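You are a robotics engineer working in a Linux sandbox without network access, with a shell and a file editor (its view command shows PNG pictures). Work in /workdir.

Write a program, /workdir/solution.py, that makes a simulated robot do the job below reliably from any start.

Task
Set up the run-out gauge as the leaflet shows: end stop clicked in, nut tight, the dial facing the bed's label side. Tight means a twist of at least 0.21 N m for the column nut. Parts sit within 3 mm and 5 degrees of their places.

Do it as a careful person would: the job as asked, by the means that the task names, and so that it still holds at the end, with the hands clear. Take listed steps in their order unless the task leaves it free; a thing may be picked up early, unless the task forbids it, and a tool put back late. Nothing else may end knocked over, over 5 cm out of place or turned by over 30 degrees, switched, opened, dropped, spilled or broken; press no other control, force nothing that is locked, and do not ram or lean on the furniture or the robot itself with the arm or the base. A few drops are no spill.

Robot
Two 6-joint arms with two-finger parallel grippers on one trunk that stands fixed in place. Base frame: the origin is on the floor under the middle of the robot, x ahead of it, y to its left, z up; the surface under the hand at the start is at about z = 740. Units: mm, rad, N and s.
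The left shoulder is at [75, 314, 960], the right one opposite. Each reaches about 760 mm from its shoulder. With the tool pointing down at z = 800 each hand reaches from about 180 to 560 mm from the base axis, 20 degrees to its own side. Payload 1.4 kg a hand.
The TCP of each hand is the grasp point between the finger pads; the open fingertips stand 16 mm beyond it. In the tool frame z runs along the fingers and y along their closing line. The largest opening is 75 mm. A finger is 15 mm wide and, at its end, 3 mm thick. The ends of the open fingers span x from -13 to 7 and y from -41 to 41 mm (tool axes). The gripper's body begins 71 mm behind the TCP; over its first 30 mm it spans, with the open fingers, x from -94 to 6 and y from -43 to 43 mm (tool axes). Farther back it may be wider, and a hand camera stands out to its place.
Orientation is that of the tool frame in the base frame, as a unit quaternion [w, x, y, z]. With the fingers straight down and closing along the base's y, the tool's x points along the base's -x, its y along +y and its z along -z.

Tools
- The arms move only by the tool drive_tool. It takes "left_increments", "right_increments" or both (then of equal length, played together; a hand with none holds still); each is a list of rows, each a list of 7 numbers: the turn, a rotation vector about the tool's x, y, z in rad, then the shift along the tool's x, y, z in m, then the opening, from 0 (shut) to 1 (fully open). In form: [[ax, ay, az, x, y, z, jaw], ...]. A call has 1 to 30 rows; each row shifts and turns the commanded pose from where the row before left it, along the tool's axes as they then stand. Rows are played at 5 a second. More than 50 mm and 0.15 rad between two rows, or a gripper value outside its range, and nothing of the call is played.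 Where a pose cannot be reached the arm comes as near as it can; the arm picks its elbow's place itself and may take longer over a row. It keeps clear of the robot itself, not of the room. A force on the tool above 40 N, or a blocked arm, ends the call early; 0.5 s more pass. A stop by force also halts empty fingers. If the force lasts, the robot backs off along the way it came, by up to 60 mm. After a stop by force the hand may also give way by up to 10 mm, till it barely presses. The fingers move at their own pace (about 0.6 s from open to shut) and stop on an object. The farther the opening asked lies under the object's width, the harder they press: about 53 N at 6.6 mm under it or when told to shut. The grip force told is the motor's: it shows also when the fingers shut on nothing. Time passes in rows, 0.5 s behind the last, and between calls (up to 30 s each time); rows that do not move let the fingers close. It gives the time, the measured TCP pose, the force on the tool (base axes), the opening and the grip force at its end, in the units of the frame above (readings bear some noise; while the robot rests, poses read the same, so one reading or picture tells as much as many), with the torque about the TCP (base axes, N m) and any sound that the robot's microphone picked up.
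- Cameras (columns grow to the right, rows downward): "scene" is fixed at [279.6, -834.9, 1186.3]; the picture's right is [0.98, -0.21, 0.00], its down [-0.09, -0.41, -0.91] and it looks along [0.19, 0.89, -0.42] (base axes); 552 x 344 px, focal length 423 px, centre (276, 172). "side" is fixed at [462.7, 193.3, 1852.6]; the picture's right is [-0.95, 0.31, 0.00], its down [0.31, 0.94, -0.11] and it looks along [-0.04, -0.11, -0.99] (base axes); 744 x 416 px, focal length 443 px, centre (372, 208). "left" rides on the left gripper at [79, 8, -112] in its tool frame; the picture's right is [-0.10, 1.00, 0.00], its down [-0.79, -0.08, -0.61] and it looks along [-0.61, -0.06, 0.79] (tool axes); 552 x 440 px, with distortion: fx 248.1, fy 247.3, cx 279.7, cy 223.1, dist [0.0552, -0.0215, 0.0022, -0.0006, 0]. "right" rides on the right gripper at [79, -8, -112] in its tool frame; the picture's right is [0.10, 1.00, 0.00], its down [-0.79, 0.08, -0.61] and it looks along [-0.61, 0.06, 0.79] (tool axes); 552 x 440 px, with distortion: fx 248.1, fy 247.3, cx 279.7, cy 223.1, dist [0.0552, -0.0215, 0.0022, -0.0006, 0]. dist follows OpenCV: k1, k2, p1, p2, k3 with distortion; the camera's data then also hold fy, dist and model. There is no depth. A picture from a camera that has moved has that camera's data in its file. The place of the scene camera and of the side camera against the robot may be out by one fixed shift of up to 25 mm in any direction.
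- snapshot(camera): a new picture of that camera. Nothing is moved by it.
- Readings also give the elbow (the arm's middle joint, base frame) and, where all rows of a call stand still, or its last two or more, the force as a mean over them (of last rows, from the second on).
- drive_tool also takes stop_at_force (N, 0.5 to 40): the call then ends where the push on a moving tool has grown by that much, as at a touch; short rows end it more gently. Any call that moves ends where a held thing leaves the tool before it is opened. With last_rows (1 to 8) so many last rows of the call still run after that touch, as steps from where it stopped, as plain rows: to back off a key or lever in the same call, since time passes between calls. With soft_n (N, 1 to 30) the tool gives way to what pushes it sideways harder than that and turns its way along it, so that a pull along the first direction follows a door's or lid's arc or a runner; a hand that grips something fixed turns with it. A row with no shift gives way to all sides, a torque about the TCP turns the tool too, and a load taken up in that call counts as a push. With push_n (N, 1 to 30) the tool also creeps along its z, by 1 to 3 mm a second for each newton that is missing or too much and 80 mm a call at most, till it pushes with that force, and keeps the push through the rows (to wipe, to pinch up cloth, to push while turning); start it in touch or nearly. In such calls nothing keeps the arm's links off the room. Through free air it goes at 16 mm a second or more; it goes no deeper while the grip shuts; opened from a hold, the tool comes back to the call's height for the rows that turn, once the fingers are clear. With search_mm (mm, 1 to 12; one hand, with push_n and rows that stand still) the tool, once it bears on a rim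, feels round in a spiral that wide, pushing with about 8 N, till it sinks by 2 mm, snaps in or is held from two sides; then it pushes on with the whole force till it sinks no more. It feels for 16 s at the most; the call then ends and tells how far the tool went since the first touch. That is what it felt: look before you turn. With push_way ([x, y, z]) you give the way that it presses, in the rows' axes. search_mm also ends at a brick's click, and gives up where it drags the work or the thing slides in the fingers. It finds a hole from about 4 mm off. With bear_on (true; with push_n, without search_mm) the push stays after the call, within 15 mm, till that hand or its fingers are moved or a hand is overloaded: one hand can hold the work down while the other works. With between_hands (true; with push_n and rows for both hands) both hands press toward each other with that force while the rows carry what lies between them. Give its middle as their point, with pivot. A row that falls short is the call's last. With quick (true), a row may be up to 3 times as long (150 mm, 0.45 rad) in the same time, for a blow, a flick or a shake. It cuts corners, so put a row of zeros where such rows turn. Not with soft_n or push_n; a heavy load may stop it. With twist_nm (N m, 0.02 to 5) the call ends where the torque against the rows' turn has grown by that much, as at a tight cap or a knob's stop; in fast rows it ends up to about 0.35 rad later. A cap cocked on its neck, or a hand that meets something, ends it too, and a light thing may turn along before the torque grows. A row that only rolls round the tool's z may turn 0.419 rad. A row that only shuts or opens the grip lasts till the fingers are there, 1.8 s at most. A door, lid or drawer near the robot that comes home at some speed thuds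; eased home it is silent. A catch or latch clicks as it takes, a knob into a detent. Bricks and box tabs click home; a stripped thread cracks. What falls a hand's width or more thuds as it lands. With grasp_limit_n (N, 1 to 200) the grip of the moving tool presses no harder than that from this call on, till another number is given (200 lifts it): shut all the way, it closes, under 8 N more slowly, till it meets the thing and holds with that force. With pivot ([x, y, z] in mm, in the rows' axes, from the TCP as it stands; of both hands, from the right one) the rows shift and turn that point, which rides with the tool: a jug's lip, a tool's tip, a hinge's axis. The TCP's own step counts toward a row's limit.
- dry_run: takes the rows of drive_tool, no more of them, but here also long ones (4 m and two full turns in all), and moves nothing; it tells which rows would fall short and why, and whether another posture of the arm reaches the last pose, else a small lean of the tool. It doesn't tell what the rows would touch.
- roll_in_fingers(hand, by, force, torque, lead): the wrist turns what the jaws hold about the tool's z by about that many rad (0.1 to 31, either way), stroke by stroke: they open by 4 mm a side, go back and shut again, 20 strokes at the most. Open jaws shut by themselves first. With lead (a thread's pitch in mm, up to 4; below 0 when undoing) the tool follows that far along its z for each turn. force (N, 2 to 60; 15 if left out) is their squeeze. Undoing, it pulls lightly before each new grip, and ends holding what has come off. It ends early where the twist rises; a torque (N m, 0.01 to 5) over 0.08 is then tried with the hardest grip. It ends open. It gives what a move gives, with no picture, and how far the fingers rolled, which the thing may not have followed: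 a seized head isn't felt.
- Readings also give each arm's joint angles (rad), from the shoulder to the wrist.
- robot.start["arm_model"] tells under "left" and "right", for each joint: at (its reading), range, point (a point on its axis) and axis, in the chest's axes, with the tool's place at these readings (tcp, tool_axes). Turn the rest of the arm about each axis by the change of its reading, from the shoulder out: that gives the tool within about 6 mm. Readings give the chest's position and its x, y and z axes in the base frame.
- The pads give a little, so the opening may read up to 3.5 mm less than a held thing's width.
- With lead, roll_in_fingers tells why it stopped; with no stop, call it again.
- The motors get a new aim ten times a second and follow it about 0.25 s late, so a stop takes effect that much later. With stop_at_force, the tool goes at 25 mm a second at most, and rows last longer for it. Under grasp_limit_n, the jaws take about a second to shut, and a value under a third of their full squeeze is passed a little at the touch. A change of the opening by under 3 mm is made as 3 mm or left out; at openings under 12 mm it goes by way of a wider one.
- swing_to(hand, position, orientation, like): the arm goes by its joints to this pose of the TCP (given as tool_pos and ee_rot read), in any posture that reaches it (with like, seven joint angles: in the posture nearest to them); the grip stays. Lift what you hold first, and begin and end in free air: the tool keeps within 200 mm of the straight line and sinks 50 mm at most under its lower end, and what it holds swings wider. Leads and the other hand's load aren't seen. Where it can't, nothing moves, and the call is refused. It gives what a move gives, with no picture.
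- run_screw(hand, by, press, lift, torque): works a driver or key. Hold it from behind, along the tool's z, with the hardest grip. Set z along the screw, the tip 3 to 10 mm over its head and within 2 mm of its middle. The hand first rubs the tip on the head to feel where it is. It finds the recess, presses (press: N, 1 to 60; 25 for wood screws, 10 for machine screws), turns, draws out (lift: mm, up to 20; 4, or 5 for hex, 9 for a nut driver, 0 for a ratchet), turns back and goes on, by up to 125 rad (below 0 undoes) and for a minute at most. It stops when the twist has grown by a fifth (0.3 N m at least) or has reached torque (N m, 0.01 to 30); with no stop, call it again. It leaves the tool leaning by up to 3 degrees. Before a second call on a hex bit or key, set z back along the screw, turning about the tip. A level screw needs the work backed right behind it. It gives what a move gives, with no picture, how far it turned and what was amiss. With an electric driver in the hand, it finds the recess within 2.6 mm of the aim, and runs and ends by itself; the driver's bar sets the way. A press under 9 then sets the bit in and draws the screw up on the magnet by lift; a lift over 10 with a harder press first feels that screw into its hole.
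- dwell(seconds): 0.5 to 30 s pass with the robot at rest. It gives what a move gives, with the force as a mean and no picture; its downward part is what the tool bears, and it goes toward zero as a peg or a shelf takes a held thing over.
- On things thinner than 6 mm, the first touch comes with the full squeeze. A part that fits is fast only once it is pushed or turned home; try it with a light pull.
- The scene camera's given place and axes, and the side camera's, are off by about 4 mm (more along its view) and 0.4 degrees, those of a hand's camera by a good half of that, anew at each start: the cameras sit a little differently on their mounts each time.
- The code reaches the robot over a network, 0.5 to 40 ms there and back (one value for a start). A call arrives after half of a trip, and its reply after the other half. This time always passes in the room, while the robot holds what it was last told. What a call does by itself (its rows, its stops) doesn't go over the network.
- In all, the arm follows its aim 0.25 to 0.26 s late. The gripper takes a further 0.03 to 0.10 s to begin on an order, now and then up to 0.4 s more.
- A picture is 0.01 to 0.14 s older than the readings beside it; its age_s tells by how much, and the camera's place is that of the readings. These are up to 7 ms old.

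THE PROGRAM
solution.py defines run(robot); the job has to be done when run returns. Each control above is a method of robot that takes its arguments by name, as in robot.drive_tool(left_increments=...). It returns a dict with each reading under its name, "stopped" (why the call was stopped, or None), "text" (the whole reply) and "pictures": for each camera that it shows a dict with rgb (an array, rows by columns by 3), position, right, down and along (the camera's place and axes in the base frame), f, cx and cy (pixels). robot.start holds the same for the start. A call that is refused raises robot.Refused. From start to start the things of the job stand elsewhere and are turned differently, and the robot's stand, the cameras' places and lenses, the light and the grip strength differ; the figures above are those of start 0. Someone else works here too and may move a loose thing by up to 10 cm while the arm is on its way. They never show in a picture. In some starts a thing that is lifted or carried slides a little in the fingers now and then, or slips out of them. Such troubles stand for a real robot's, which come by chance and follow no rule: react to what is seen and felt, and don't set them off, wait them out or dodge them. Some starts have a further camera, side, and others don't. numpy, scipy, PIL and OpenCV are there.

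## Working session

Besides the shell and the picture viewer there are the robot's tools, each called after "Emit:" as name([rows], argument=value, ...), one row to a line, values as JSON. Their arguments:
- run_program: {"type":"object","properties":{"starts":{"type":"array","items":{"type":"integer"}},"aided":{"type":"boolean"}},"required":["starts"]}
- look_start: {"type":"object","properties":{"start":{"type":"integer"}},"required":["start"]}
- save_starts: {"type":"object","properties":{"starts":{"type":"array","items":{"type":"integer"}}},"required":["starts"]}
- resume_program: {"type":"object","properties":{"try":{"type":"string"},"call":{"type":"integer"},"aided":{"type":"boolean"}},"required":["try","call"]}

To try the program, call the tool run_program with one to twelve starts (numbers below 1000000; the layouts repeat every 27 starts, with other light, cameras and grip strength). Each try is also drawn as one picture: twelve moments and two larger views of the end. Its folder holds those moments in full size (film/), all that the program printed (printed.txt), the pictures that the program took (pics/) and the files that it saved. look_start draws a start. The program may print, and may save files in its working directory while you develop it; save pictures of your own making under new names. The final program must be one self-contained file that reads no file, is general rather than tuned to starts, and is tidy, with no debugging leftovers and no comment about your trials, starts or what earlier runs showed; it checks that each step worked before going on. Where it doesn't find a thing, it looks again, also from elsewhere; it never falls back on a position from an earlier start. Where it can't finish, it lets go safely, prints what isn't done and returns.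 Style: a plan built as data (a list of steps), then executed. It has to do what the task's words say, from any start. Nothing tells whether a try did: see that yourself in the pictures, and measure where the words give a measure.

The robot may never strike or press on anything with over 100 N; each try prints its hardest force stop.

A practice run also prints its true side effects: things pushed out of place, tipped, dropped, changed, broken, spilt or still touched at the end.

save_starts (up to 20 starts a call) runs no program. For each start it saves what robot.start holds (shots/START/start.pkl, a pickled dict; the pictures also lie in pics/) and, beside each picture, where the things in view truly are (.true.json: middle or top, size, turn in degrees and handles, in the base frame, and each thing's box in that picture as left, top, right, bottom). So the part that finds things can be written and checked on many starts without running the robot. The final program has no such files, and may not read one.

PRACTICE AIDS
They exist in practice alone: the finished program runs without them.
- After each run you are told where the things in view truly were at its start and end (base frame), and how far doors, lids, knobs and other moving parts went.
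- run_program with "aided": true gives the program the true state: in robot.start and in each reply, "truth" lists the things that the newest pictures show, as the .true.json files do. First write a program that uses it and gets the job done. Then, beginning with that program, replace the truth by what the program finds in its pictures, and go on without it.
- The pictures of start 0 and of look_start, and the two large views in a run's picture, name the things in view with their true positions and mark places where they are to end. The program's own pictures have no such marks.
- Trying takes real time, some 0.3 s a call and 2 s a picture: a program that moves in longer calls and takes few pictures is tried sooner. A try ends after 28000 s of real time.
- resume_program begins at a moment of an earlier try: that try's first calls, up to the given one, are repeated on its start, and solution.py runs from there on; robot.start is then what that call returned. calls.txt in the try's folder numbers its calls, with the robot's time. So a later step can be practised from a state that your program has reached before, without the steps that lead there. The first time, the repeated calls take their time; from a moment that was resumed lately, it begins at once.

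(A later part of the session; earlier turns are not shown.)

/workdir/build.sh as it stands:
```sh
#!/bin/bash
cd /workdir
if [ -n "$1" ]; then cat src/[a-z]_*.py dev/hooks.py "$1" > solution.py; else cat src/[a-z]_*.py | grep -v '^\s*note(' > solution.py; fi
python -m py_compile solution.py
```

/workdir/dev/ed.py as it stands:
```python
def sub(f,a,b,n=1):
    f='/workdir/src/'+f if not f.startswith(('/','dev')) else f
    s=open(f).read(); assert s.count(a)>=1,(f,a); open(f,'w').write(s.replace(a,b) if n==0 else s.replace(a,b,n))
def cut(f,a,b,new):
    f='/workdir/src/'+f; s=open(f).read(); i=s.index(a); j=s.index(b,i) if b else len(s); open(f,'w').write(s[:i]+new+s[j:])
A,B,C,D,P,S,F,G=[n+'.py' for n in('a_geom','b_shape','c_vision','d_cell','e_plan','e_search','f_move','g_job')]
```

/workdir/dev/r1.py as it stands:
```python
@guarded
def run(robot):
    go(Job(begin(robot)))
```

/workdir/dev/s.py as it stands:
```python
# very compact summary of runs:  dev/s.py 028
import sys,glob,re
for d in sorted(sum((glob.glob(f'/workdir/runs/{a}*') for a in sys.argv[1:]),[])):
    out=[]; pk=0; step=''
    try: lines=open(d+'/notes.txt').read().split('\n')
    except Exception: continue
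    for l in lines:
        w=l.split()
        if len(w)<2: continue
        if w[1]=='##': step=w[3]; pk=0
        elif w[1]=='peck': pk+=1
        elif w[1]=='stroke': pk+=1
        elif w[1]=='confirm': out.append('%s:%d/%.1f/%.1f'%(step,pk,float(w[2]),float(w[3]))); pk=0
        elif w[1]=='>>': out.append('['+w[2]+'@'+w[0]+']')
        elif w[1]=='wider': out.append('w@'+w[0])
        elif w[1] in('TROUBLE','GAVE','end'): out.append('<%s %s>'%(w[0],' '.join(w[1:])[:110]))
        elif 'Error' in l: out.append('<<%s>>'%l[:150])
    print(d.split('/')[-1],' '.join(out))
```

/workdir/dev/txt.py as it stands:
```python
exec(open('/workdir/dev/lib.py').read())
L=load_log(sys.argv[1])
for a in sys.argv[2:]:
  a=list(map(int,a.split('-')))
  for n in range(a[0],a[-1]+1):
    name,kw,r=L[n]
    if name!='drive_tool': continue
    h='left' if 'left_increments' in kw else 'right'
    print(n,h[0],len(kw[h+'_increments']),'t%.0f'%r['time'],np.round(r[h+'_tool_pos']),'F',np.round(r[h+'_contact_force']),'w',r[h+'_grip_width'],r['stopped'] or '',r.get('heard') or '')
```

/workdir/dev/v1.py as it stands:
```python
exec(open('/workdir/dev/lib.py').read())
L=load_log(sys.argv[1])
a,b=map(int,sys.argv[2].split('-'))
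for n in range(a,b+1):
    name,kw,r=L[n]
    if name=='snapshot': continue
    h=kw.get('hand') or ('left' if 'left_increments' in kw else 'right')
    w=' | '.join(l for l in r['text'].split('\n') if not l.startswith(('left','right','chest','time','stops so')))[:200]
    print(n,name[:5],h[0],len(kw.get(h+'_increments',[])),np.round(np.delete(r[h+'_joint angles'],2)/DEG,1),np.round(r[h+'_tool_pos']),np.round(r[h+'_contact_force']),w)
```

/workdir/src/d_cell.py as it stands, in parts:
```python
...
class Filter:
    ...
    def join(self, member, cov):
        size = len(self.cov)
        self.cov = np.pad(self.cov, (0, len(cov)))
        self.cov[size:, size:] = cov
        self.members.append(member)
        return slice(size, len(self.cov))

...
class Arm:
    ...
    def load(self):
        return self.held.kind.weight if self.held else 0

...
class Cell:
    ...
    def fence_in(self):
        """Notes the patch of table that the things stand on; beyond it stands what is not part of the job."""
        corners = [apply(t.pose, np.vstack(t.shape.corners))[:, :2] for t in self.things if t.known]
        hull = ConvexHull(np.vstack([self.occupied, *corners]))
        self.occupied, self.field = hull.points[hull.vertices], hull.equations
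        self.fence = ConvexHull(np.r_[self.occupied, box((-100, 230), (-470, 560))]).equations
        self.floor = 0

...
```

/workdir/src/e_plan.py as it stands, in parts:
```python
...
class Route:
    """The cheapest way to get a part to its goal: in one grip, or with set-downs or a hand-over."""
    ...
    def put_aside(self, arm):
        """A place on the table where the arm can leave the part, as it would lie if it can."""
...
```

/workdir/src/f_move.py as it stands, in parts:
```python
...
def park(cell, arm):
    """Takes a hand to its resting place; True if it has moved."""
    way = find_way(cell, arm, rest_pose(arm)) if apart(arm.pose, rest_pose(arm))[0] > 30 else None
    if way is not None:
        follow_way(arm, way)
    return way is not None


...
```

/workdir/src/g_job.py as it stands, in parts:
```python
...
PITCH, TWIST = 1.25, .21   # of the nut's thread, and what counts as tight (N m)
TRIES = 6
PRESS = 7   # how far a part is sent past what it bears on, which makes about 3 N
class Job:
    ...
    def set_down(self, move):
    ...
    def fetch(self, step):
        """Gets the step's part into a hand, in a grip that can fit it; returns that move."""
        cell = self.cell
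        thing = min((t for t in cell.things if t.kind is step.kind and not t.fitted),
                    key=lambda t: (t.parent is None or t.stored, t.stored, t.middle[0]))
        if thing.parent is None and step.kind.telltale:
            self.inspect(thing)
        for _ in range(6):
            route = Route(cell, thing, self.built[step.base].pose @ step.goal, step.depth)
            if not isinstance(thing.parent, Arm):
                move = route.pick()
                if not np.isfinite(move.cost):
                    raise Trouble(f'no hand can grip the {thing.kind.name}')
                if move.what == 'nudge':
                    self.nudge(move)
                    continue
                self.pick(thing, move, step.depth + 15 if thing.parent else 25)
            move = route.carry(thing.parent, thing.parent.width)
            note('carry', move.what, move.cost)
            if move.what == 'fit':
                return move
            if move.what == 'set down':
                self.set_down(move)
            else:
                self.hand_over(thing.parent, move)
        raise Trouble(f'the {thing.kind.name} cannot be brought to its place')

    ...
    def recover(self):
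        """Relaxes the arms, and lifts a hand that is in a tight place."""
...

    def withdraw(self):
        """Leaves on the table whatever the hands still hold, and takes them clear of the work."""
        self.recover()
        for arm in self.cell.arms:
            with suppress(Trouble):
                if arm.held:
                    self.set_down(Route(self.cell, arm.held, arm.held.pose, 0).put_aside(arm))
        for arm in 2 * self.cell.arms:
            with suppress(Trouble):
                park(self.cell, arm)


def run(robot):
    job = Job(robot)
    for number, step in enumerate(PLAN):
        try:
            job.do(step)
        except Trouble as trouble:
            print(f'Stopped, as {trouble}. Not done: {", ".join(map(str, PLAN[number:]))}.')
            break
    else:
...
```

```bash
cd /workdir/dev && python - <<'E'
from ed import *
cut(G,"    def withdraw(self):","def run(robot):",'''    def withdraw(self):
        """Leaves on the table whatever the hands still hold, and takes them clear of the work."""
        cell = self.cell
        for arm in TRIES * cell.arms:
            if arm.held:
                for thing in cell.things:
                    thing.lost = False   # keep clear of where a lost thing was last
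                cell.fence_in()
                self.recover()
                try:
                    self.set_down(Route(cell, arm.held, arm.held.pose, 0).put_aside(arm))
                except Trouble:
                    arm.failed.append(cell.attempt[1])
        self.recover()
        for arm in 2 * cell.arms:
            with suppress(Trouble):
                park(cell, arm)


''')
sub(G,"TRIES = 6","TRIES = 8")
sub(G,"        for _ in range(6):\n            route","        for _ in range(TRIES):\n            route")
E
cd .. && ./build.sh dev/r1.py
```

```text
(no output)
```

Emit:
run_program(starts=[117,118,121,123,125,126,110,120,108,122])

```text
start 117: the program ran to its end; ended at 1014 s after 677 calls; force stops 0; side effects: none; picture: runs/032_start117/film.png
truly, at the start (base frame, mm): gauge bed middle [552.0, 40.0, 763.0], turned -94.0 degrees; roller stand middle [433.0, 434.0, 760.0], turned 142.0 degrees; roller stand middle [436.0, 189.0, 760.0], turned 156.0 degrees; steel roller middle [483.0, 300.0, 775.0], turned -102.0 degrees; steel roller middle [528.0, 290.0, 775.0], turned -102.0 degrees; steel roller middle [573.0, 281.0, 775.0], turned -102.0 degrees; steel roller middle [618.0, 272.0, 775.0], turned -102.0 degrees; square column middle [565.0, -299.0, 808.0], turned -106.0 degrees; test bar middle [412.0, 23.0, 764.0], turned -110.0 degrees; dial arm middle [434.0, -162.0, 747.0], turned -33.0 degrees; small dial indicator middle [682.0, -179.0, 749.0], turned -7.0 degrees; brass end stop middle [582.0, -239.0, 805.0], turned -106.0 degrees; column nut middle [334.0, -333.0, 747.0], turned 41.0 degrees; long spacer middle [373.0, -537.0, 751.0], turned -96.0 degrees; long spacer middle [366.0, -607.0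, 751.0], turned -96.0 degrees; short spacer middle [445.0, -525.0, 746.0], turned -96.0 degrees
truly, at the end (base frame, mm): gauge bed middle [552.0, 40.0, 763.0], turned -94.0 degrees; roller stand middle [535.0, 116.0, 778.0], turned 86.0 degrees; roller stand middle [525.0, -33.0, 778.0], turned 86.0 degrees; steel roller middle [552.0, 115.0, 793.0], turned -94.0 degrees; steel roller middle [518.0, 117.0, 793.0], turned -94.0 degrees; steel roller middle [542.0, -34.0, 793.0], turned -94.0 degrees; steel roller middle [509.0, -32.0, 793.0], turned -94.0 degrees; square column middle [588.0, 38.0, 812.0], turned -94.0 degrees; test bar middle [530.0, 43.0, 804.0], turned -94.0 degrees; dial arm middle [559.0, 41.0, 841.0], turned -95.0 degrees; small dial indicator middle [530.0, 43.0, 860.0], turned -94.0 degrees; brass end stop middle [538.0, 170.0, 781.0], turned -38.0 degrees; column nut middle [587.0, 38.0, 855.0], turned 115.0 degrees; long spacer middle [373.0, -537.0, 751.0], turned -96.0 degrees; long spacer middle [366.0, -607.0, 751.0], turned -96.0 degrees; short spacer middle [445.0, -525.0, 746.0], turned -96.0 degrees
fit the dial: the dial is not where it was; trying again
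DONE

start 118: the program ran to its end; ended at 972 s after 653 calls; force stops 0; side effects: none; picture: runs/032_start118/film.png
truly, at the start (base frame, mm): gauge bed middle [471.0, 3.0, 763.0], turned -83.0 degrees; roller stand middle [343.0, 291.0, 760.0], turned -88.0 degrees; roller stand middle [413.0, 413.0, 760.0], turned 122.0 degrees; steel roller middle [428.0, 255.0, 775.0], turned -113.0 degrees; steel roller middle [471.0, 237.0, 775.0], turned -113.0 degrees; steel roller middle [513.0, 219.0, 775.0], turned -113.0 degrees; steel roller middle [556.0, 201.0, 775.0], turned -113.0 degrees; square column middle [510.0, -325.0, 808.0], turned -92.0 degrees; test bar middle [312.0, -52.0, 764.0], turned -92.0 degrees; dial arm middle [608.0, -181.0, 747.0], turned -172.0 degrees; small dial indicator middle [327.0, -328.0, 749.0], turned -97.0 degrees; brass end stop middle [513.0, -263.0, 805.0], turned -92.0 degrees; column nut middle [437.0, -248.0, 747.0], turned 75.0 degrees; nylon bar rest middle [312.0, -52.0, 753.0], turned -92.0 degrees; nylon gauge holder middle [510.0, -325.0, 761.0], turned -92.0 degrees; nylon roller holder middle [492.0, 228.0, 760.0], turned -113.0 degrees
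truly, at the end (base frame, mm): gauge bed middle [471.0, 3.0, 763.0], turned -83.0 degrees; roller stand middle [441.0, 75.0, 778.0], turned -83.0 degrees; roller stand middle [459.0, -74.0, 778.0], turned 97.0 degrees; steel roller middle [458.0, 77.0, 793.0], turned -83.0 degrees; steel roller middle [424.0, 73.0, 793.0], turned -83.0 degrees; steel roller middle [475.0, -72.0, 793.0], turned -83.0 degrees; steel roller middle [442.0, -76.0, 793.0], turned -83.0 degrees; square column middle [507.0, 7.0, 812.0], turned -85.0 degrees; test bar middle [450.0, 1.0, 804.0], turned -83.0 degrees; dial arm middle [478.0, 5.0, 841.0], turned -85.0 degrees; small dial indicator middle [449.0, 2.0, 860.0], turned -86.0 degrees; brass end stop middle [434.0, 128.0, 781.0], turned -24.0 degrees; column nut middle [507.0, 7.0, 855.0], turned 96.0 degrees; long spacer middle [307.0, -546.0, 751.0], turned -96.0 degrees; short spacer middle [379.0, -533.0, 746.0], turned -96.0 degrees; long spacer middle [300.0, -615.0, 751.0], turned -96.0 degrees
DONE

start 121: the program ran to its end; ended at 947 s after 626 calls; force stops 0; side effects: none; picture: runs/032_start121/film.png
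truly, at the start (base frame, mm): gauge bed middle [482.0, 116.0, 763.0], turned -85.0 degrees; roller stand middle [303.0, 260.0, 760.0], turned -29.0 degrees; roller stand middle [259.0, 398.0, 760.0], turned 82.0 degrees; steel roller middle [400.0, 340.0, 775.0], turned -90.0 degrees; steel roller middle [446.0, 340.0, 775.0], turned -90.0 degrees; steel roller middle [492.0, 341.0, 775.0], turned -90.0 degrees; steel roller middle [538.0, 341.0, 775.0], turned -90.0 degrees; square column middle [442.0, -164.0, 808.0], turned -97.0 degrees; test bar middle [322.0, 86.0, 764.0], turned -94.0 degrees; dial arm middle [688.0, -243.0, 747.0], turned -144.0 degrees; small dial indicator middle [332.0, -192.0, 749.0], turned 158.0 degrees; brass end stop middle [449.0, -102.0, 805.0], turned -97.0 degrees; column nut middle [531.0, -179.0, 747.0], turned -105.0 degrees; nylon bar rest middle [322.0, 86.0, 753.0], turned -94.0 degrees; long spacer middle [433.0, -491.0, 751.0], turned -83.0 degrees; nylon roller holder middle [469.0, 341.0, 760.0], turned -90.0 degrees
truly, at the end (base frame, mm): gauge bed middle [482.0, 116.0, 763.0], turned -85.0 degrees; roller stand middle [467.0, 39.0, 778.0], turned -86.0 degrees; roller stand middle [454.0, 189.0, 778.0], turned 95.0 degrees; steel roller middle [470.0, 190.0, 793.0], turned -85.0 degrees; steel roller middle [437.0, 188.0, 793.0], turned -85.0 degrees; steel roller middle [483.0, 40.0, 793.0], turned -86.0 degrees; steel roller middle [450.0, 38.0, 793.0], turned -86.0 degrees; square column middle [517.0, 119.0, 812.0], turned -86.0 degrees; test bar middle [460.0, 115.0, 805.0], turned -85.0 degrees; dial arm middle [488.0, 118.0, 841.0], turned -87.0 degrees; small dial indicator middle [459.0, 116.0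, 860.0], turned -87.0 degrees; brass end stop middle [449.0, 242.0, 781.0], turned -57.0 degrees; column nut middle [517.0, 119.0, 855.0], turned -39.0 degrees; long spacer middle [433.0, -491.0, 751.0], turned -83.0 degrees; nylon roller holder middle [469.0, 340.0, 760.0], turned -89.0 degrees; long spacer middle [441.0, -560.0, 751.0], turned -83.0 degrees
DONE

start 123: the program ran to its end; ended at 1077 s after 720 calls; force stops 0; side effects: none; picture: runs/032_start123/film.png
truly, at the start (base frame, mm): gauge bed middle [478.0, 41.0, 763.0], turned -84.0 degrees; roller stand middle [380.0, 262.0, 760.0], turned 101.0 degrees; roller stand middle [688.0, 301.0, 760.0], turned 76.0 degrees; steel roller middle [459.0, 259.0, 775.0], turned -88.0 degrees; steel roller middle [505.0, 260.0, 775.0], turned -88.0 degrees; steel roller middle [551.0, 262.0, 775.0], turned -88.0 degrees; steel roller middle [597.0, 263.0, 775.0], turned -88.0 degrees; square column middle [628.0, -285.0, 808.0], turned -85.0 degrees; test bar middle [342.0, 43.0, 764.0], turned -104.0 degrees; dial arm middle [732.0, -283.0, 747.0], turned -174.0 degrees; small dial indicator middle [524.0, -187.0, 749.0], turned -176.0 degrees; brass end stop middle [623.0, -223.0, 805.0], turned -85.0 degrees; column nut middle [352.0, -116.0, 747.0], turned -85.0 degrees; long spacer middle [476.0, -564.0, 751.0], turned -83.0 degrees; long spacer middle [484.0, -634.0, 751.0], turned -83.0 degrees; short spacer middle [543.0, -536.0, 746.0], turned -83.0 degrees
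truly, at the end (base frame, mm): gauge bed middle [478.0, 41.0, 763.0], turned -84.0 degrees; roller stand middle [448.0, 113.0, 778.0], turned 96.0 degrees; roller stand middle [464.0, -36.0, 778.0], turned 96.0 degrees; steel roller middle [465.0, 115.0, 793.0], turned -84.0 degrees; steel roller middle [431.0, 112.0, 793.0], turned -84.0 degrees; steel roller middle [481.0, -34.0, 793.0], turned -84.0 degrees; steel roller middle [447.0, -38.0, 793.0], turned -84.0 degrees; square column middle [513.0, 44.0, 812.0], turned -85.0 degrees; test bar middle [456.0, 39.0, 804.0], turned -84.0 degrees; dial arm middle [484.0, 43.0, 841.0], turned -87.0 degrees; small dial indicator middle [455.0, 42.0, 860.0], turned -87.0 degrees; brass end stop middle [442.0, 166.0, 781.0], turned -20.0 degrees; column nut middle [513.0, 44.0, 855.0], turned -71.0 degrees; long spacer middle [476.0, -564.0, 751.0], turned -83.0 degrees; nylon roller holder middle [528.0, 262.0, 760.0], turned -88.0 degrees; short spacer middle [543.0, -536.0, 746.0], turned -83.0 degrees
fit the test bar: the test bar does not sit in its place; trying again
fit the dial arm: the dial arm is not where it was; trying again
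DONE

start 125: the program ran to its end; ended at 895 s after 590 calls; force stops 0; side effects: none; picture: runs/032_start125/film.png
truly, at the start (base frame, mm): gauge bed middle [446.0, -41.0, 763.0], turned -96.0 degrees; roller stand middle [593.0, 217.0, 760.0], turned 8.0 degrees; roller stand middle [468.0, 306.0, 760.0], turned 168.0 degrees; steel roller middle [337.0, 212.0, 775.0], turned -86.0 degrees; steel roller middle [383.0, 215.0, 775.0], turned -86.0 degrees; steel roller middle [428.0, 218.0, 775.0], turned -86.0 degrees; steel roller middle [474.0, 220.0, 775.0], turned -86.0 degrees; square column middle [479.0, -322.0, 808.0], turned -89.0 degrees; test bar middle [331.0, -25.0, 764.0], turned -96.0 degrees; dial arm middle [601.0, 12.0, 747.0], turned -179.0 degrees; small dial indicator middle [595.0, -359.0, 749.0], turned -163.0 degrees; brass end stop middle [477.0, -260.0, 805.0], turned -89.0 degrees; column nut middle [258.0, -271.0, 747.0], turned 51.0 degrees; nylon bar rest middle [331.0, -25.0, 753.0], turned -96.0 degrees; nylon gauge holder middle [479.0, -322.0, 761.0], turned -89.0 degrees; nylon roller holder middle [406.0, 216.0, 760.0], turned -86.0 degrees
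truly, at the end (base frame, mm): gauge bed middle [446.0, -41.0, 763.0], turned -96.0 degrees; roller stand middle [417.0, -114.0, 778.0], turned -96.0 degrees; roller stand middle [432.0, 36.0, 778.0], turned 84.0 degrees; steel roller middle [449.0, 34.0, 793.0], turned -96.0 degrees; steel roller middle [415.0, 37.0, 793.0], turned -96.0 degrees; steel roller middle [434.0, -115.0, 793.0], turned -96.0 degrees; steel roller middle [400.0, -112.0, 793.0], turned -96.0 degrees; square column middle [481.0, -45.0, 812.0], turned -96.0 degrees; test bar middle [424.0, -38.0, 805.0], turned -96.0 degrees; dial arm middle [452.0, -41.0, 841.0], turned -96.0 degrees; small dial indicator middle [423.0, -38.0, 860.0], turned -97.0 degrees; brass end stop middle [437.0, 89.0, 781.0], turned -21.0 degrees; column nut middle [481.0, -45.0, 855.0], turned -74.0 degrees; long spacer middle [291.0, -560.0, 751.0], turned -97.0 degrees; short spacer middle [363.0, -549.0, 746.0], turned -97.0 degrees; long spacer middle [283.0, -630.0, 751.0], turned -97.0 degrees
DONE

start 126: the program ran to its end; ended at 1097 s after 724 calls; force stops 0; side effects: none; picture: runs/032_start126/film.png
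truly, at the start (base frame, mm): gauge bed middle [484.0, 40.0, 763.0], turned -68.0 degrees; roller stand middle [351.0, 255.0, 760.0], turned -123.0 degrees; roller stand middle [351.0, 332.0, 760.0], turned 80.0 degrees; steel roller middle [450.0, 318.0, 775.0], turned -88.0 degrees; steel roller middle [496.0, 320.0, 775.0], turned -88.0 degrees; steel roller middle [542.0, 322.0, 775.0], turned -88.0 degrees; steel roller middle [588.0, 324.0, 775.0], turned -88.0 degrees; square column middle [580.0, -216.0, 808.0], turned -88.0 degrees; test bar middle [313.0, 9.0, 764.0], turned -96.0 degrees; dial arm middle [668.0, -209.0, 747.0], turned 146.0 degrees; small dial indicator middle [466.0, -248.0, 749.0], turned -140.0 degrees; brass end stop middle [577.0, -154.0, 805.0], turned -88.0 degrees; column nut middle [325.0, -156.0, 747.0], turned -110.0 degrees; nylon bar rest middle [313.0, 9.0, 753.0], turned -96.0 degrees; long spacer middle [410.0, -521.0, 751.0], turned -88.0 degrees; nylon roller holder middle [519.0, 321.0, 760.0], turned -88.0 degrees
truly, at the end (base frame, mm): gauge bed middle [484.0, 40.0, 763.0], turned -68.0 degrees; roller stand middle [491.0, -37.0, 778.0], turned 112.0 degrees; roller stand middle [436.0, 102.0, 778.0], turned 112.0 degrees; steel roller middle [451.0, 109.0, 793.0], turned -68.0 degrees; steel roller middle [420.0, 96.0, 793.0], turned -68.0 degrees; steel roller middle [506.0, -31.0, 793.0], turned -68.0 degrees; steel roller middle [475.0, -43.0, 793.0], turned 112.0 degrees; square column middle [517.0, 54.0, 812.0], turned -70.0 degrees; test bar middle [463.0, 33.0, 805.0], turned -68.0 degrees; dial arm middle [490.0, 43.0, 841.0], turned -70.0 degrees; small dial indicator middle [462.0, 34.0, 860.0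], turned -69.0 degrees; brass end stop middle [416.0, 152.0, 781.0], turned -40.0 degrees; column nut middle [517.0, 53.0, 855.0], turned -130.0 degrees; long spacer middle [410.0, -521.0, 751.0], turned -88.0 degrees; long spacer middle [413.0, -591.0, 751.0], turned -88.0 degrees; short spacer middle [479.0, -499.0, 746.0], turned -88.0 degrees
fit the dial arm: the dial arm does not go in; trying again
fit the dial: the dial has slipped out of the fingers; trying again
DONE

start 110: the program ran to its end; ended at 939 s after 660 calls; force stops 0; side effects: none; picture: runs/032_start110/film.png
truly, at the start (base frame, mm): gauge bed middle [507.0, -101.0, 763.0], turned -91.0 degrees; roller stand middle [591.0, 257.0, 760.0], turned 142.0 degrees; roller stand middle [434.0, 323.0, 760.0], turned -45.0 degrees; steel roller middle [526.0, 157.0, 775.0], turned -117.0 degrees; steel roller middle [567.0, 136.0, 775.0], turned -117.0 degrees; steel roller middle [607.0, 115.0, 775.0], turned -117.0 degrees; steel roller middle [648.0, 93.0, 775.0], turned -117.0 degrees; square column middle [531.0, -400.0, 808.0], turned -90.0 degrees; test bar middle [371.0, 34.0, 764.0], turned -83.0 degrees; dial arm middle [416.0, -372.0, 747.0], turned -140.0 degrees; small dial indicator middle [626.0, -157.0, 749.0], turned -171.0 degrees; brass end stop middle [531.0, -338.0, 805.0], turned -90.0 degrees; column nut middle [383.0, -207.0, 747.0], turned 2.0 degrees; nylon gauge holder middle [531.0, -400.0, 761.0], turned -90.0 degrees; nylon bar rest middle [371.0, 34.0, 753.0], turned -83.0 degrees; long spacer middle [431.0, -623.0, 751.0], turned -91.0 degrees
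truly, at the end (base frame, mm): gauge bed middle [507.0, -101.0, 763.0], turned -91.0 degrees; roller stand middle [484.0, -176.0, 778.0], turned 89.0 degrees; roller stand middle [487.0, -26.0, 778.0], turned -91.0 degrees; steel roller middle [503.0, -26.0, 793.0], turned -91.0 degrees; steel roller middle [470.0, -25.0, 793.0], turned -91.0 degrees; steel roller middle [501.0, -176.0, 793.0], turned -91.0 degrees; steel roller middle [467.0, -176.0, 793.0], turned -91.0 degrees; square column middle [543.0, -102.0, 812.0], turned -91.0 degrees; test bar middle [485.0, -100.0, 804.0], turned -91.0 degrees; dial arm middle [513.0, -101.0, 841.0], turned -92.0 degrees; small dial indicator middle [484.0, -100.0, 860.0], turned -91.0 degrees; brass end stop middle [487.0, 27.0, 781.0], turned -21.0 degrees; column nut middle [542.0, -102.0, 855.0], turned -54.0 degrees; long spacer middle [431.0, -623.0, 751.0], turned -91.0 degrees; nylon gauge holder middle [531.0, -400.0, 761.0], turned -90.0 degrees; short spacer middle [501.0, -604.0, 746.0], turned -91.0 degrees
DONE

start 120: the program ran to its end; ended at 1000 s after 667 calls; force stops 0; side effects: none; picture: runs/032_start120/film.png
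truly, at the start (base frame, mm): gauge bed middle [552.0, 131.0, 763.0], turned -76.0 degrees; roller stand middle [363.0, 337.0, 760.0], turned -25.0 degrees; roller stand middle [391.0, 448.0, 760.0], turned 135.0 degrees; steel roller middle [449.0, 348.0, 775.0], turned -83.0 degrees; steel roller middle [495.0, 354.0, 775.0], turned -83.0 degrees; steel roller middle [540.0, 360.0, 775.0], turned -83.0 degrees; steel roller middle [586.0, 365.0, 775.0], turned -83.0 degrees; square column middle [606.0, -167.0, 808.0], turned -63.0 degrees; test bar middle [416.0, 82.0, 764.0], turned -77.0 degrees; dial arm middle [394.0, -253.0, 747.0], turned -174.0 degrees; small dial indicator middle [433.0, -100.0, 749.0], turned -75.0 degrees; brass end stop middle [578.0, -111.0, 805.0], turned -63.0 degrees; column nut middle [473.0, -311.0, 747.0], turned -78.0 degrees; nylon bar rest middle [416.0, 82.0, 753.0], turned -77.0 degrees; nylon gauge holder middle [606.0, -167.0, 761.0], turned -63.0 degrees; nylon roller holder middle [517.0, 357.0, 760.0], turned -83.0 degrees
truly, at the end (base frame, mm): gauge bed middle [552.0, 131.0, 763.0], turned -76.0 degrees; roller stand middle [513.0, 199.0, 778.0], turned -76.0 degrees; roller stand middle [549.0, 53.0, 778.0], turned 104.0 degrees; steel roller middle [530.0, 203.0, 793.0], turned -76.0 degrees; steel roller middle [497.0, 195.0, 793.0], turned -76.0 degrees; steel roller middle [565.0, 58.0, 793.0], turned -76.0 degrees; steel roller middle [532.0, 50.0, 793.0], turned -76.0 degrees; square column middle [587.0, 140.0, 812.0], turned -78.0 degrees; test bar middle [531.0, 127.0, 804.0], turned -76.0 degrees; dial arm middle [559.0, 133.0, 841.0], turned -78.0 degrees; small dial indicator middle [531.0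, 127.0, 861.0], turned -78.0 degrees; brass end stop middle [501.0, 251.0, 781.0], turned -64.0 degrees; column nut middle [587.0, 140.0, 855.0], turned 175.0 degrees; long spacer middle [455.0, -459.0, 751.0], turned -84.0 degrees; long spacer middle [463.0, -528.0, 751.0], turned -84.0 degrees; nylon roller holder middle [516.0, 357.0, 760.0], turned -83.0 degrees
fit the nut: the right arm does not reach so far; trying again
DONE

start 108: the program ran to its end; ended at 1076 s after 670 calls; force stops 0; side effects: none; picture: runs/032_start108/film.png
truly, at the start (base frame, mm): gauge bed middle [497.0, 118.0, 763.0], turned 91.0 degrees; roller stand middle [622.0, 320.0, 760.0], turned -115.0 degrees; roller stand middle [556.0, 424.0, 760.0], turned 101.0 degrees; steel roller middle [372.0, 329.0, 775.0], turned -92.0 degrees; steel roller middle [418.0, 328.0, 775.0], turned -92.0 degrees; steel roller middle [464.0, 326.0, 775.0], turned -92.0 degrees; steel roller middle [510.0, 324.0, 775.0], turned -92.0 degrees; square column middle [660.0, -135.0, 808.0], turned -96.0 degrees; test bar middle [355.0, 86.0, 764.0], turned -76.0 degrees; dial arm middle [453.0, -106.0, 747.0], turned 96.0 degrees; small dial indicator middle [526.0, -355.0, 749.0], turned 144.0 degrees; brass end stop middle [666.0, -73.0, 805.0], turned -96.0 degrees; column nut middle [465.0, -266.0, 747.0], turned 81.0 degrees; long spacer middle [433.0, -492.0, 751.0], turned -89.0 degrees; long spacer middle [435.0, -562.0, 751.0], turned -89.0 degrees; short spacer middle [503.0, -470.0, 746.0], turned -89.0 degrees
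truly, at the end (base frame, mm): gauge bed middle [497.0, 118.0, 763.0], turned 91.0 degrees; roller stand middle [519.0, 194.0, 778.0], turned -90.0 degrees; roller stand middle [520.0, 44.0, 778.0], turned 90.0 degrees; steel roller middle [503.0, 44.0, 793.0], turned -90.0 degrees; steel roller middle [537.0, 44.0, 793.0], turned -90.0 degrees; steel roller middle [502.0, 194.0, 793.0], turned -90.0 degrees; steel roller middle [535.0, 194.0, 793.0], turned -90.0 degrees; square column middle [462.0, 118.0, 812.0], turned 1.0 degrees; test bar middle [519.0, 118.0, 804.0], turned 90.0 degrees; dial arm middle [491.0, 118.0, 841.0], turned -89.0 degrees; small dial indicator middle [521.0, 119.0, 860.0], turned 89.0 degrees; brass end stop middle [521.0, -10.0, 781.0], turned -62.0 degrees; column nut middle [463.0, 118.0, 855.0], turned 51.0 degrees; nylon roller holder middle [440.0, 327.0, 760.0], turned -92.0 degrees; long spacer middle [433.0, -492.0, 751.0], turned -89.0 degrees; long spacer middle [435.0, -562.0, 751.0], turned -89.0 degrees
fit the first roller: the roller has slipped out of the fingers; trying again
fit the dial arm: the dial arm has slipped out of the fingers; trying again
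DONE

start 122: the program ran to its end; ended at 994 s after 679 calls; force stops 0; side effects: none; picture: runs/032_start122/film.png
truly, at the start (base frame, mm): gauge bed middle [535.0, -55.0, 763.0], turned -124.0 degrees; roller stand middle [580.0, 251.0, 760.0], turned -61.0 degrees; roller stand middle [353.0, 186.0, 760.0], turned 92.0 degrees; steel roller middle [481.0, 153.0, 775.0], turned -94.0 degrees; steel roller middle [527.0, 150.0, 775.0], turned -94.0 degrees; steel roller middle [573.0, 147.0, 775.0], turned -94.0 degrees; steel roller middle [619.0, 144.0, 775.0], turned -94.0 degrees; square column middle [621.0, -383.0, 808.0], turned -103.0 degrees; test bar middle [340.0, -119.0, 764.0], turned -86.0 degrees; dial arm middle [533.0, -310.0, 747.0], turned 19.0 degrees; small dial indicator middle [476.0, -414.0, 749.0], turned -111.0 degrees; brass end stop middle [634.0, -322.0, 805.0], turned -103.0 degrees; column nut middle [444.0, -244.0, 747.0], turned -89.0 degrees; nylon bar rest middle [340.0, -119.0, 753.0], turned -86.0 degrees; nylon roller holder middle [550.0, 148.0, 760.0], turned -94.0 degrees
truly, at the end (base frame, mm): gauge bed middle [535.0, -55.0, 763.0], turned -124.0 degrees; roller stand middle [476.0, -105.0, 778.0], turned -124.0 degrees; roller stand middle [558.0, 19.0, 778.0], turned 57.0 degrees; steel roller middle [572.0, 10.0, 793.0], turned -123.0 degrees; steel roller middle [544.0, 29.0, 793.0], turned -123.0 degrees; steel roller middle [489.0, -115.0, 793.0], turned -124.0 degrees; steel roller middle [462.0, -96.0, 793.0], turned -124.0 degrees; square column middle [565.0, -75.0, 812.0], turned -35.0 degrees; test bar middle [517.0, -42.0, 804.0], turned -124.0 degrees; dial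 arm middle [541.0, -58.0, 841.0], turned -125.0 degrees; small dial indicator middle [518.0, -41.0, 860.0], turned -124.0 degrees; brass end stop middle [588.0, 64.0, 781.0], turned -47.0 degrees; column nut middle [565.0, -75.0, 855.0], turned 172.0 degrees; long spacer middle [386.0, -642.0, 751.0], turned -92.0 degrees; nylon bar rest middle [340.0, -119.0, 753.0], turned -86.0 degrees; short spacer middle [457.0, -625.0, 746.0], turned -92.0 degrees
DONE
```

```bash
cd /workdir && cp -r src /tmp/src_032 && python dev/s.py 032 | cut -c1-900; grep -H askew runs/032*/notes.txt | sed 's/runs.//; s/.notes.txt//'
```

```text
032_start108 1:1/0.1/0.5 2:2/0.1/0.4 <88 TROUBLE fit the first roller the roller has slipped out of the fingers> [search@92] 3:3/0.4/0.5 4:4/0.3/0.8 5:10/0.7/0.2 6:6/0.6/0.4 7:3/0.3/0.3 8:0/1.1/0.3 w@299 9:5/0.3/1.0 w@333 10:2/0.1/0.2 <362 TROUBLE fit the dial arm the dial arm has slipped out of the fingers> [search@364] [hand_over@388] w@393 11:4/0.5/2.0 12:2/0.2/0.4 13:18/0.6/2.0 [hand_over@627] 14:7/1.7/1.4 <670 end real 2026s>
032_start110 1:2/0.5/0.7 [set_down@65] 2:2/0.8/0.6 3:3/0.3/0.4 4:3/0.3/0.2 5:4/1.2/1.2 6:4/0.1/0.6 7:3/0.5/0.7 8:0/1.2/0.5 9:6/0.1/0.5 10:3/0.2/0.2 11:6/0.2/2.1 w@392 12:3/0.2/0.7 13:24/0.2/0.8 [set_down@617] w@644 14:4/1.6/1.4 <660 end real 1810s>
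032_start117 1:2/0.3/0.8 2:2/0.7/0.6 3:6/0.7/1.1 4:5/0.5/0.3 5:3/0.3/0.5 6:6/0.3/0.3 7:4/0.7/0.8 8:0/1.3/0.4 9:10/0.6/0.8 10:2/0.0/0.1 11:12/1.2/2.8 12:5/0.2/0.6 13:25/0.9/0.6 [nudge@595] <607 TROUBLE fit the dial the dial is not where it was> [search@609] [set_down@629] 14:5/0.9/1.0 <677 end real 2020s>
032_start118 1:2/0.1/0.9 2:3/0.1/0.4 3:6/0.8/0.8 4:4/0.5/0.3 5:9/0.6/0.2 6:5/0.6/0.5 7:3/0.7/0.2 8:0/1.5/0.4 w@281 9:5/0.2/0.5 10:3/0.1/0.3 [nudge@326] [set_down@349] 11:5/0.6/2.2 w@407 12:3/0.7/0.9 13:23/0.3/0.5 w@627 14:12/1.1/1.3 <653 end real 1957s>
032_start120 1:2/0.4/0.8 2:2/0.6/0.8 3:4/0.4/0.1 4:5/0.4/0.3 5:3/0.7/0.5 6:4/0.7/0.1 7:3/0.9/0.3 8:0/1.5/0.5 9:5/0.2/0.2 10:2/1.5/0.5 11:4/0.5/2.3 w@367 w@369 w@373 <373 TROUBLE fit the nut the right arm does not reach so far> [set_down@376] 12:2/0.3/1.4 13:26/0.4/0.5 w@646 14:8/1.1/1.1 <667 end real 1984s>
032_start121 1:2/0.2/0.7 2:2/0.4/1.0 3:4/0.7/0.3 4:4/0.7/0.4 5:7/0.4/0.4 6:4/0.6/0.2 7:2/0.6/0.8 8:0/1.5/0.7 9:6/0.3/1.0 10:3/1.9/1.2 [nudge@324] 11:5/1.0/2.5 w@382 12:3/0.5/1.3 13:21/0.4/0.9 w@605 14:8/0.8/0.5 <626 end real 1864s>
032_start122 1:2/0.3/0.3 2:2/0.4/0.4 3:6/0.6/0.5 4:4/0.5/0.3 5:8/0.4/0.5 6:8/0.6/0.3 w@234 w@239 w@241 7:2/0.8/0.7 8:0/1.4/0.5 9:12/0.0/0.3 10:2/0.3/1.8 [set_down@353] 11:5/0.5/2.3 w@413 12:3/0.1/0.8 13:26/0.1/0.6 14:5/1.1/0.8 <679 end real 1965s>
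032_start123 1:2/0.3/0.7 2:2/0.5/0.4 3:6/0.6/0.3 4:3/0.5/0.2 5:4/0.5/0.7 6:3/0.8/0.0 7:2/0.9/0.4 8:0/1.5/0.5 9:4/0.1/0.5 10:2/3.0/0.4 <309 TROUBLE fit the test bar the test bar does not sit in its place> 10:3/0.1/0.2 [nudge@344] [nudge@355] <358 TROUBLE fit the dial arm the dial arm is not where it was> [search@360] [nudge@364] w@384 [hand_over@390] 11:6/0.3/2.1 w@445 12:3/0.4/0.5 13:24/0.3/0.7 [set_down@676] w@701 14:7/1.5/1.1 <720 end real 2060s>
032_start125 1:2/0.4/0.8 2:2/0.1/0.3 3:3/0.5/0.4 4:9/0.7/0.2 5:5/0.6/0.2 6:4/0.7/0.2 7:3/0.7/0.8 8:0/1.0/0.6 9:4/0.2/0.2 10:2/0.3/0.1 11:5/0.2/1.9 12:2/0.5/0.3 13:19/0.2/0.8 [hand_over@548] w@554 w@573 14:5/1.8/0.8 <590 end real 1734s>
032_start126 1:2/0.6/0.7 2:2/0.1/0.8 w@92 3:10/0.6/0.2 4:8/0.7/0.5 5:5/0.6/0.6 6:6/0.7/0.7 7:3/0.6/0.7 8:0/1.4/0.5 9:6/0.6/2.3 10:3/0.3/0.8 [nudge@319] [hand_over@344] <405 TROUBLE fit the dial arm the dial arm does not go in> 11:32/0.5/1.9 w@447 12:5/0.3/0.7 13:23/0.2/0.8 [set_down@659] w@670 <681 TROUBLE fit the dial the dial has slipped out of the fingers> [search@683] w@708 14:4/1.4/0.8 <724 end real 2139s>
032_start108: 611 askew -2.12 
032_start110: 601 askew -1.99 
032_start117: 591 askew -1.84 
032_start118: 606 askew -0.97 
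032_start120: 625 askew -0.74 
032_start121: 582 askew -1.44 
032_start122: 639 askew -2.49 
032_start123: 659 askew -2.21 
032_start125: 533 askew -1.67 
032_start126: 639 askew -0.92 
```

```bash
cd /workdir && n(){ awk -v a=$2 -v b=$3 '$1>=a && $1<=b' runs/032_start$1/notes.txt | cut -c1-130; echo; }; n 126 344 432 | awk '!/peck/ || NR%3==0'; n 126 668 683; n 120 362 378; n 123 296 312
```

```text
 344    see r arm 0.84/0.80 d5.9
 344 held, off plan [-0.1 1.3 -2.5 4.5 0.3 0.1] opening 25.30
 344 carry hand over 7.31
 344 >> hand_over
 346    see r arm 0.89/0.80 d2.3
 349    see l arm 0.87/0.89 d1.9
 351    see l arm 0.89/0.89 d2.0
 353    see l arm 0.88/0.89 d0.5
 356    see l arm 0.88/0.89 d0.7
 362    see l arm 0.93/0.90 d0.7
 362 carry fit 1.68
 366    see l arm 0.95/0.90 d1.2
 368    see l column none arm 0.94/0.90 d0.3
 369    see r column 0.74/0.76 d1.2 arm 0.91/0.77 d1.5
 371    see l column none arm 0.95/0.90 d0.2
 372    see r column 0.78/0.78 d0.4 arm 0.90/0.77 d0.2
 372 hover [-0.0 -2.3 35.2 -0.9 0.3 -0.3]
 373   peck 0 aim [0.0 0.0] miss [-2.2 -1.0 35.2]
 376   peck 3 aim [1.3 0.5] miss [-0.9 2.7 25.4]
 379   peck 1 aim [2.6 -0.9] miss [-3.4 0.2 21.1]
 382   peck 4 aim [3.7 -0.7] miss [-3.4 0.2 21.1]
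 385    see l column none arm 0.94/0.90 d0.4
 386    see r column 0.78/0.67 d0.2 arm 0.88/0.75 d0.3
 388   peck 8 aim [5.9 -0.5] miss [-3.2 0.8 20.8]
 391   peck 11 aim [5.5 -0.1] miss [-3.2 0.8 20.8]
 394    see l column none arm 0.95/0.90 d0.3
 395    see r column 0.81/0.68 d0.2 arm 0.91/0.75 d0.3
 397   peck 15 aim [4.8 -2.4] miss [-3.2 0.8 20.8]
 400   peck 18 aim [5.9 -2.3] miss [-3.2 0.8 20.8]
 403    see l column none arm 0.94/0.90 d0.3
 404    see r column 0.80/0.67 d0.2 arm 0.89/0.75 d0.3
 405 TROUBLE fit the dial arm the dial arm does not go in
 407 carry fit 4.14
 410    see l arm 0.93/0.90 d0.2
 412    see l column none arm 0.92/0.90 d0.1
 413    see r column 0.74/0.76 d0.6 arm 0.97/0.82 d0.3
 415    see l column none arm 0.93/0.90 d0.1
 416    see r column 0.75/0.76 d0.2 arm 0.75/0.80 d0.4
 416 hover [1.7 -0.3 36.2 0.5 -0.2 -0.1]
 419   peck 0 aim [-0.2 0.3] miss [1.0 -1.7 17.3]
 422   peck 0 aim [-0.2 1.0] miss [0.7 -0.7 -1.0]
 426    see l column 0.65/0.21 d0.5 arm 0.87/0.97 d1.2
 427    see r column 0.80/0.50 d0.1 arm 0.93/0.96 d0.8
 427 confirm 0.53 1.87 [0.9 0.9] [0.4 0.3 -1.1 1.7 0.7 -0.0]
 427 == state 12 call 427 real 1164s
 427 ## step 12 fit the nut
 427 pick column nut left cost 2.60 tilt 23 w 28.00 at [320.6 -153.7 747.2]
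 431    see l nut 0.93/1.00 d2.5

 670 wider dial 0.73 0.83 2.94
 670    see r dial 0.83/1.00 d3.7
 672    see r dial 0.76/1.00 d1.6
 674    see r dial 0.77/1.00 d0.9
 677    see r dial 0.71/1.00 d0.6
 680    see r dial 0.77/0.94 d3.3
 680 held, off plan [-0.0 0.8 0.7 3.2 0.2 0.1] opening 54.30
 680 carry fit 2.64
 681 TROUBLE fit the dial the dial has slipped out of the fingers
 683 >> search

 362    see r nut 0.72/1.00 d0.3
 365    see r nut 0.70/0.83 d1.5
 365 held, off plan [0.3 -0.8 0.3 -2.3 0.7 -0.2] opening 27.20
 365 carry fit 2.74
 367 wider column nut 0.51 0.75 1.11
 367    see r nut 0.75/0.84 d2.1
 369 wider column nut 0.53 0.80 0.66
 369    see r column 0.67/0.38 d0.2 nut 0.80/0.83 d0.4
 370    see l column 0.79/0.50 d0.8 nut 0.80/0.30 d1.8
 372    see r column 0.84/0.46 d1.3 nut 0.69/0.90 d0.3
 373 wider column nut 0.75 0.88 0.83
 373    see l column 0.79/0.42 d0.2 nut 0.88/0.32 d3.1
 373 hover [0.1 0.6 10.3 6.7 -2.1 -0.1]
 373 TROUBLE fit the nut the right arm does not reach so far
 376 carry set down 8.73
 376 >> set_down

 297    see l bed 0.76/0.48 d0.4 bar 0.95/0.41 d1.8
 298    see r bed 0.69/0.66 d1.3 bar 0.88/0.64 d7.0
 300    see l bed 0.79/0.48 d0.8 bar 0.92/0.41 d0.9
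 301    see r bed 0.72/0.70 d0.7 bar 0.91/0.65 d3.0
 301 hover [-17.3 3.8 8.0 0.1 0.4 -0.3]
 302   peck 0 aim [0.0 0.0] miss [-2.1 1.5 9.0]
 303   peck 0 aim [0.9 -0.6] miss [-0.0 -0.3 0.7]
 304 slid [-1.7 -0.2 0.3 0.4 -1.7 0.2]
 308    see l bed 0.76/0.47 d0.6 bar 0.94/0.86 d7.8
 309    see r bed 0.67/0.68 d0.8 bar 0.93/0.94 d4.5
 309 confirm 3.01 0.44 [0.9 0.9] [-0.5 -0.3 3.0 0.1 -0.4 0.1]
 309 TROUBLE fit the test bar the test bar does not sit in its place
 311 pick test bar right cost 1.73 tilt 21 w 9.00 at [440.4 36.5 805.9]
```

View /workdir/runs/032_start123/film.png

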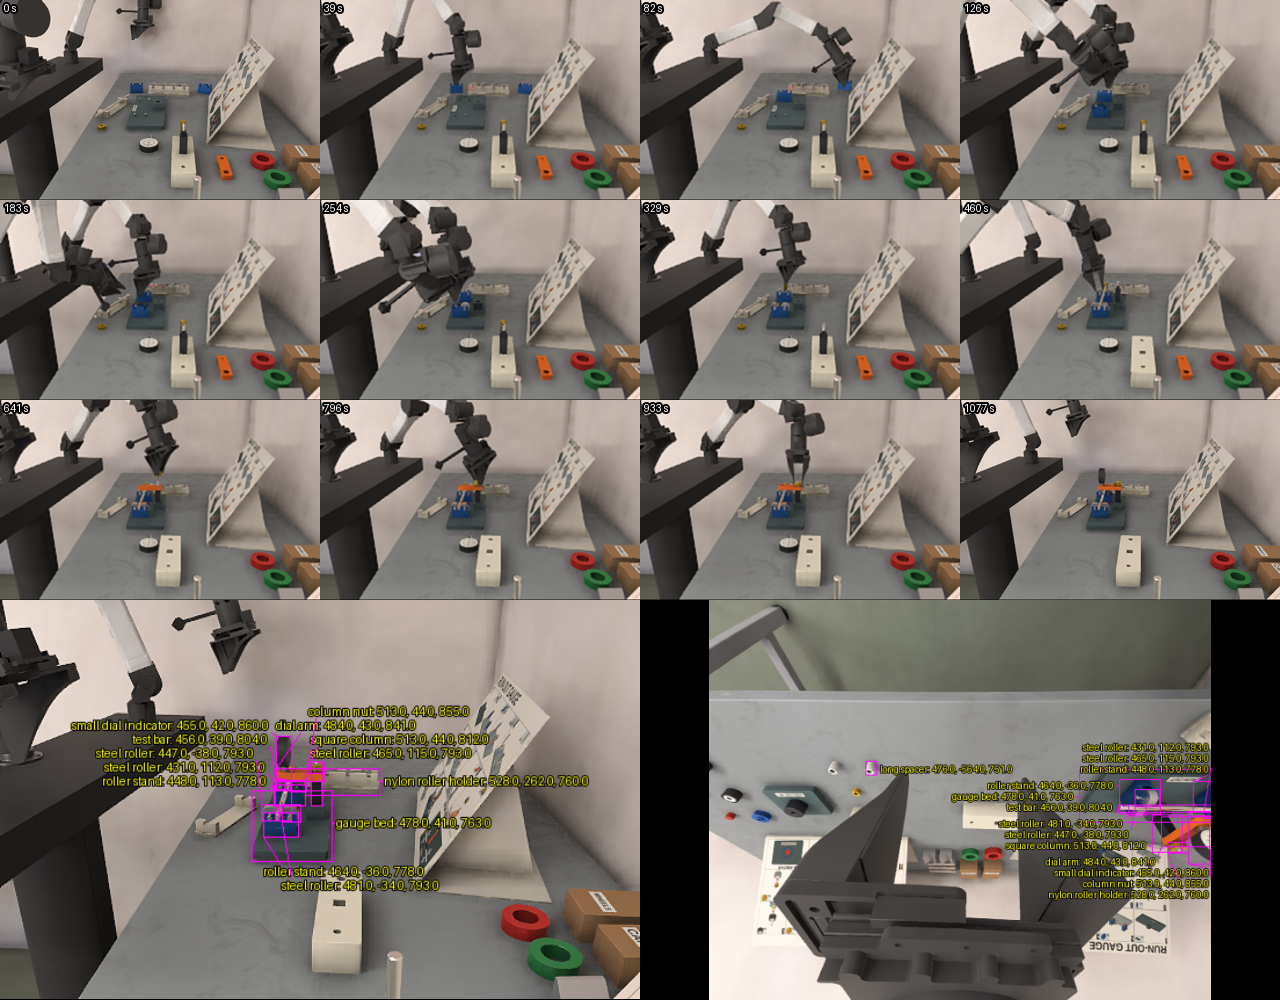

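```bash
cd /workdir && export OMP_NUM_THREADS=1; python dev/v2.py 032_start126 left 356-392 | cut -c1-170; python dev/v1.py 032_start126 380-381 | cut -c1-250; python dev/txt.py 032_start126 380-381 | cut -c1-400
```

```text
364 [ 39.  26.  93.  42. 102. -65.] err [-0.4 -0.6  0.8  0.2 -1.   0.2] tau [ 9.2  5.5  0.5 -0.2  0. ] 4.6 1.1 
365 [  49.   34.   90.   44.  117. -112.] err [-0.2 -0.5  0.6  0.4 -1.3  0.1] tau [ 9.9  5.3  0.4 -0.3  0. ] 4.3 1.4 
373 [  49.   35.   91.   41.  118. -112.] err [-0.   0.  -0.1  0.1 -0.1  0.1] tau [10.   5.3  0.4 -0.3  0. ] 0.0 0.0 STOP None
378 [  50.   35.   95.   36.  119. -113.] err [-0.  -0.1  0.1 -0.1 -0.1 -0.2] tau [ 9.9  5.1  0.4 -0.3  0. ] 0.0 0.0 STOP None
379 [  50.   35.   95.   36.  119. -113.] err [-0.  -0.1  0.1 -0.1 -0.1 -0.2] tau [ 9.9  5.1  0.4 -0.3  0. ] 0.0 0.0 STOP None
380 [  50.   35.   95.   36.  119. -113.] err [-0.  -0.1  0.1 -0.1 -0.1 -0.2] tau [ 9.9  5.1  0.4 -0.3  0. ] 0.0 0.0 STOP None
381 [  50.   35.   95.   36.  119. -113.] err [-0.  -0.1  0.1 -0.1 -0.1 -0.2] tau [ 9.9  5.1  0.4 -0.3  0. ] 0.0 0.0 STOP None
382 [  50.   35.   95.   36.  119. -113.] err [-0.  -0.1  0.1 -0.1 -0.1 -0.2] tau [ 9.9  5.1  0.4 -0.3  0. ] 0.0 0.0 STOP None
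383 [  50.   35.   95.   36.  119. -113.] err [-0.  -0.1  0.1 -0.1 -0.1 -0.2] tau [ 9.9  5.1  0.4 -0.3  0. ] 0.0 0.0 STOP None
384 [  50.   35.   95.   36.  119. -113.] err [-0.  -0.1  0.1 -0.1 -0.1 -0.2] tau [ 9.9  5.1  0.4 -0.3  0. ] 0.0 0.0 STOP None
387 [  50.   35.   95.   36.  119. -113.] err [-0.  -0.1  0.1 -0.1 -0.1 -0.2] tau [ 9.9  5.1  0.4 -0.3  0. ] 0.0 0.0 STOP None
388 [  50.   35.   95.   36.  119. -113.] err [-0.  -0.1  0.1 -0.1 -0.1 -0.2] tau [ 9.9  5.1  0.4 -0.3  0. ] 0.0 0.0 STOP None
389 [  50.   35.   95.   36.  119. -113.] err [-0.  -0.1  0.1 -0.1 -0.1 -0.2] tau [ 9.9  5.1  0.4 -0.3  0. ] 0.0 0.0 STOP None
390 [  50.   35.   95.   36.  119. -113.] err [-0.  -0.1  0.1 -0.1 -0.1 -0.2] tau [ 9.9  5.1  0.4 -0.3  0. ] 0.0 0.0 STOP None
391 [  50.   35.   95.   36.  119. -113.] err [-0.  -0.1  0.1 -0.1 -0.1 -0.2] tau [ 9.9  5.1  0.4 -0.3  0. ] 0.0 0.0 STOP None
392 [  50.   35.   95.   36.  119. -113.] err [-0.  -0.1  0.1 -0.1 -0.1 -0.2] tau [ 9.9  5.1  0.4 -0.3  0. ] 0.0 0.0 STOP None
380 drive l 10 [  49.6   34.9   95.1   35.5  119.2 -112.7] [450.  23. 876.] [-0.  1.  0.] 
381 drive l 10 [  49.6   34.9   95.1   35.5  119.2 -112.7] [450.  23. 876.] [ 0.  1. -0.] 
380 l 10 t573 [450.  23. 876.] F [-0.  1.  0.] w 25.5  
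381 l 10 t573 [450.  23. 876.] F [ 0.  1. -0.] w 25.5  
```

```bash
cd /workdir && export OMP_NUM_THREADS=1; cat > dev/w1.py <<'E'
# list calls whose reply says out of reach / stopped
import sys,glob,pickle,numpy as np
for d in sorted(glob.glob(f'/workdir/runs/{sys.argv[1]}*')):
    f=open(d+'/log.pkl','rb'); n=-1; out=[]
    while True:
        try: name,kw,r=pickle.load(f)
        except EOFError: break
        n+=1
        if name in('start','snapshot'): continue
        if r['stopped'] or 'out of reach' in r['text'] or 'short' in r['text']:
            h='left' if 'left_increments' in kw or kw.get('hand')=='left' else 'right'
            out.append((n,h,np.degrees(np.delete(r[h+'_joint angles'],2)).round().astype(int).tolist(),' | '.join(l for l in r['text'].split('\n') if not l.startswith(('left','right','chest','time','stops so')))[:300]))
    print(d.split('/')[-1],len(out),[o[0] for o in out][:30])
    for o in out[:int(sys.argv[2]) if len(sys.argv)>2 else 1]: print('   ',*o)
E
python dev/w1.py 032 2
```

```text
032_start108 2 [88, 362]
    88 left [-4, 29, 110, 41, 89, -9] stopped in row 5 (left hand): the held thing left the tool; the commanded pose is now the measured one
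    362 left [54, 50, 59, 54, 121, 52] stopped in row 5 (left hand): the held thing left the tool; the commanded pose is now the measured one
032_start110 0 []
032_start117 0 []
032_start118 0 []
032_start120 0 []
032_start121 0 []
032_start122 0 []
032_start123 0 []
032_start125 0 []
032_start126 23 [373, 378, 379, 380, 381, 382, 383, 384, 387, 388, 389, 390, 391, 392, 393, 396, 397, 398, 399, 400, 401, 402, 681]
    373 left [49, 34, 91, 41, 118, -112] 
    378 left [50, 35, 95, 36, 119, -113] 
```

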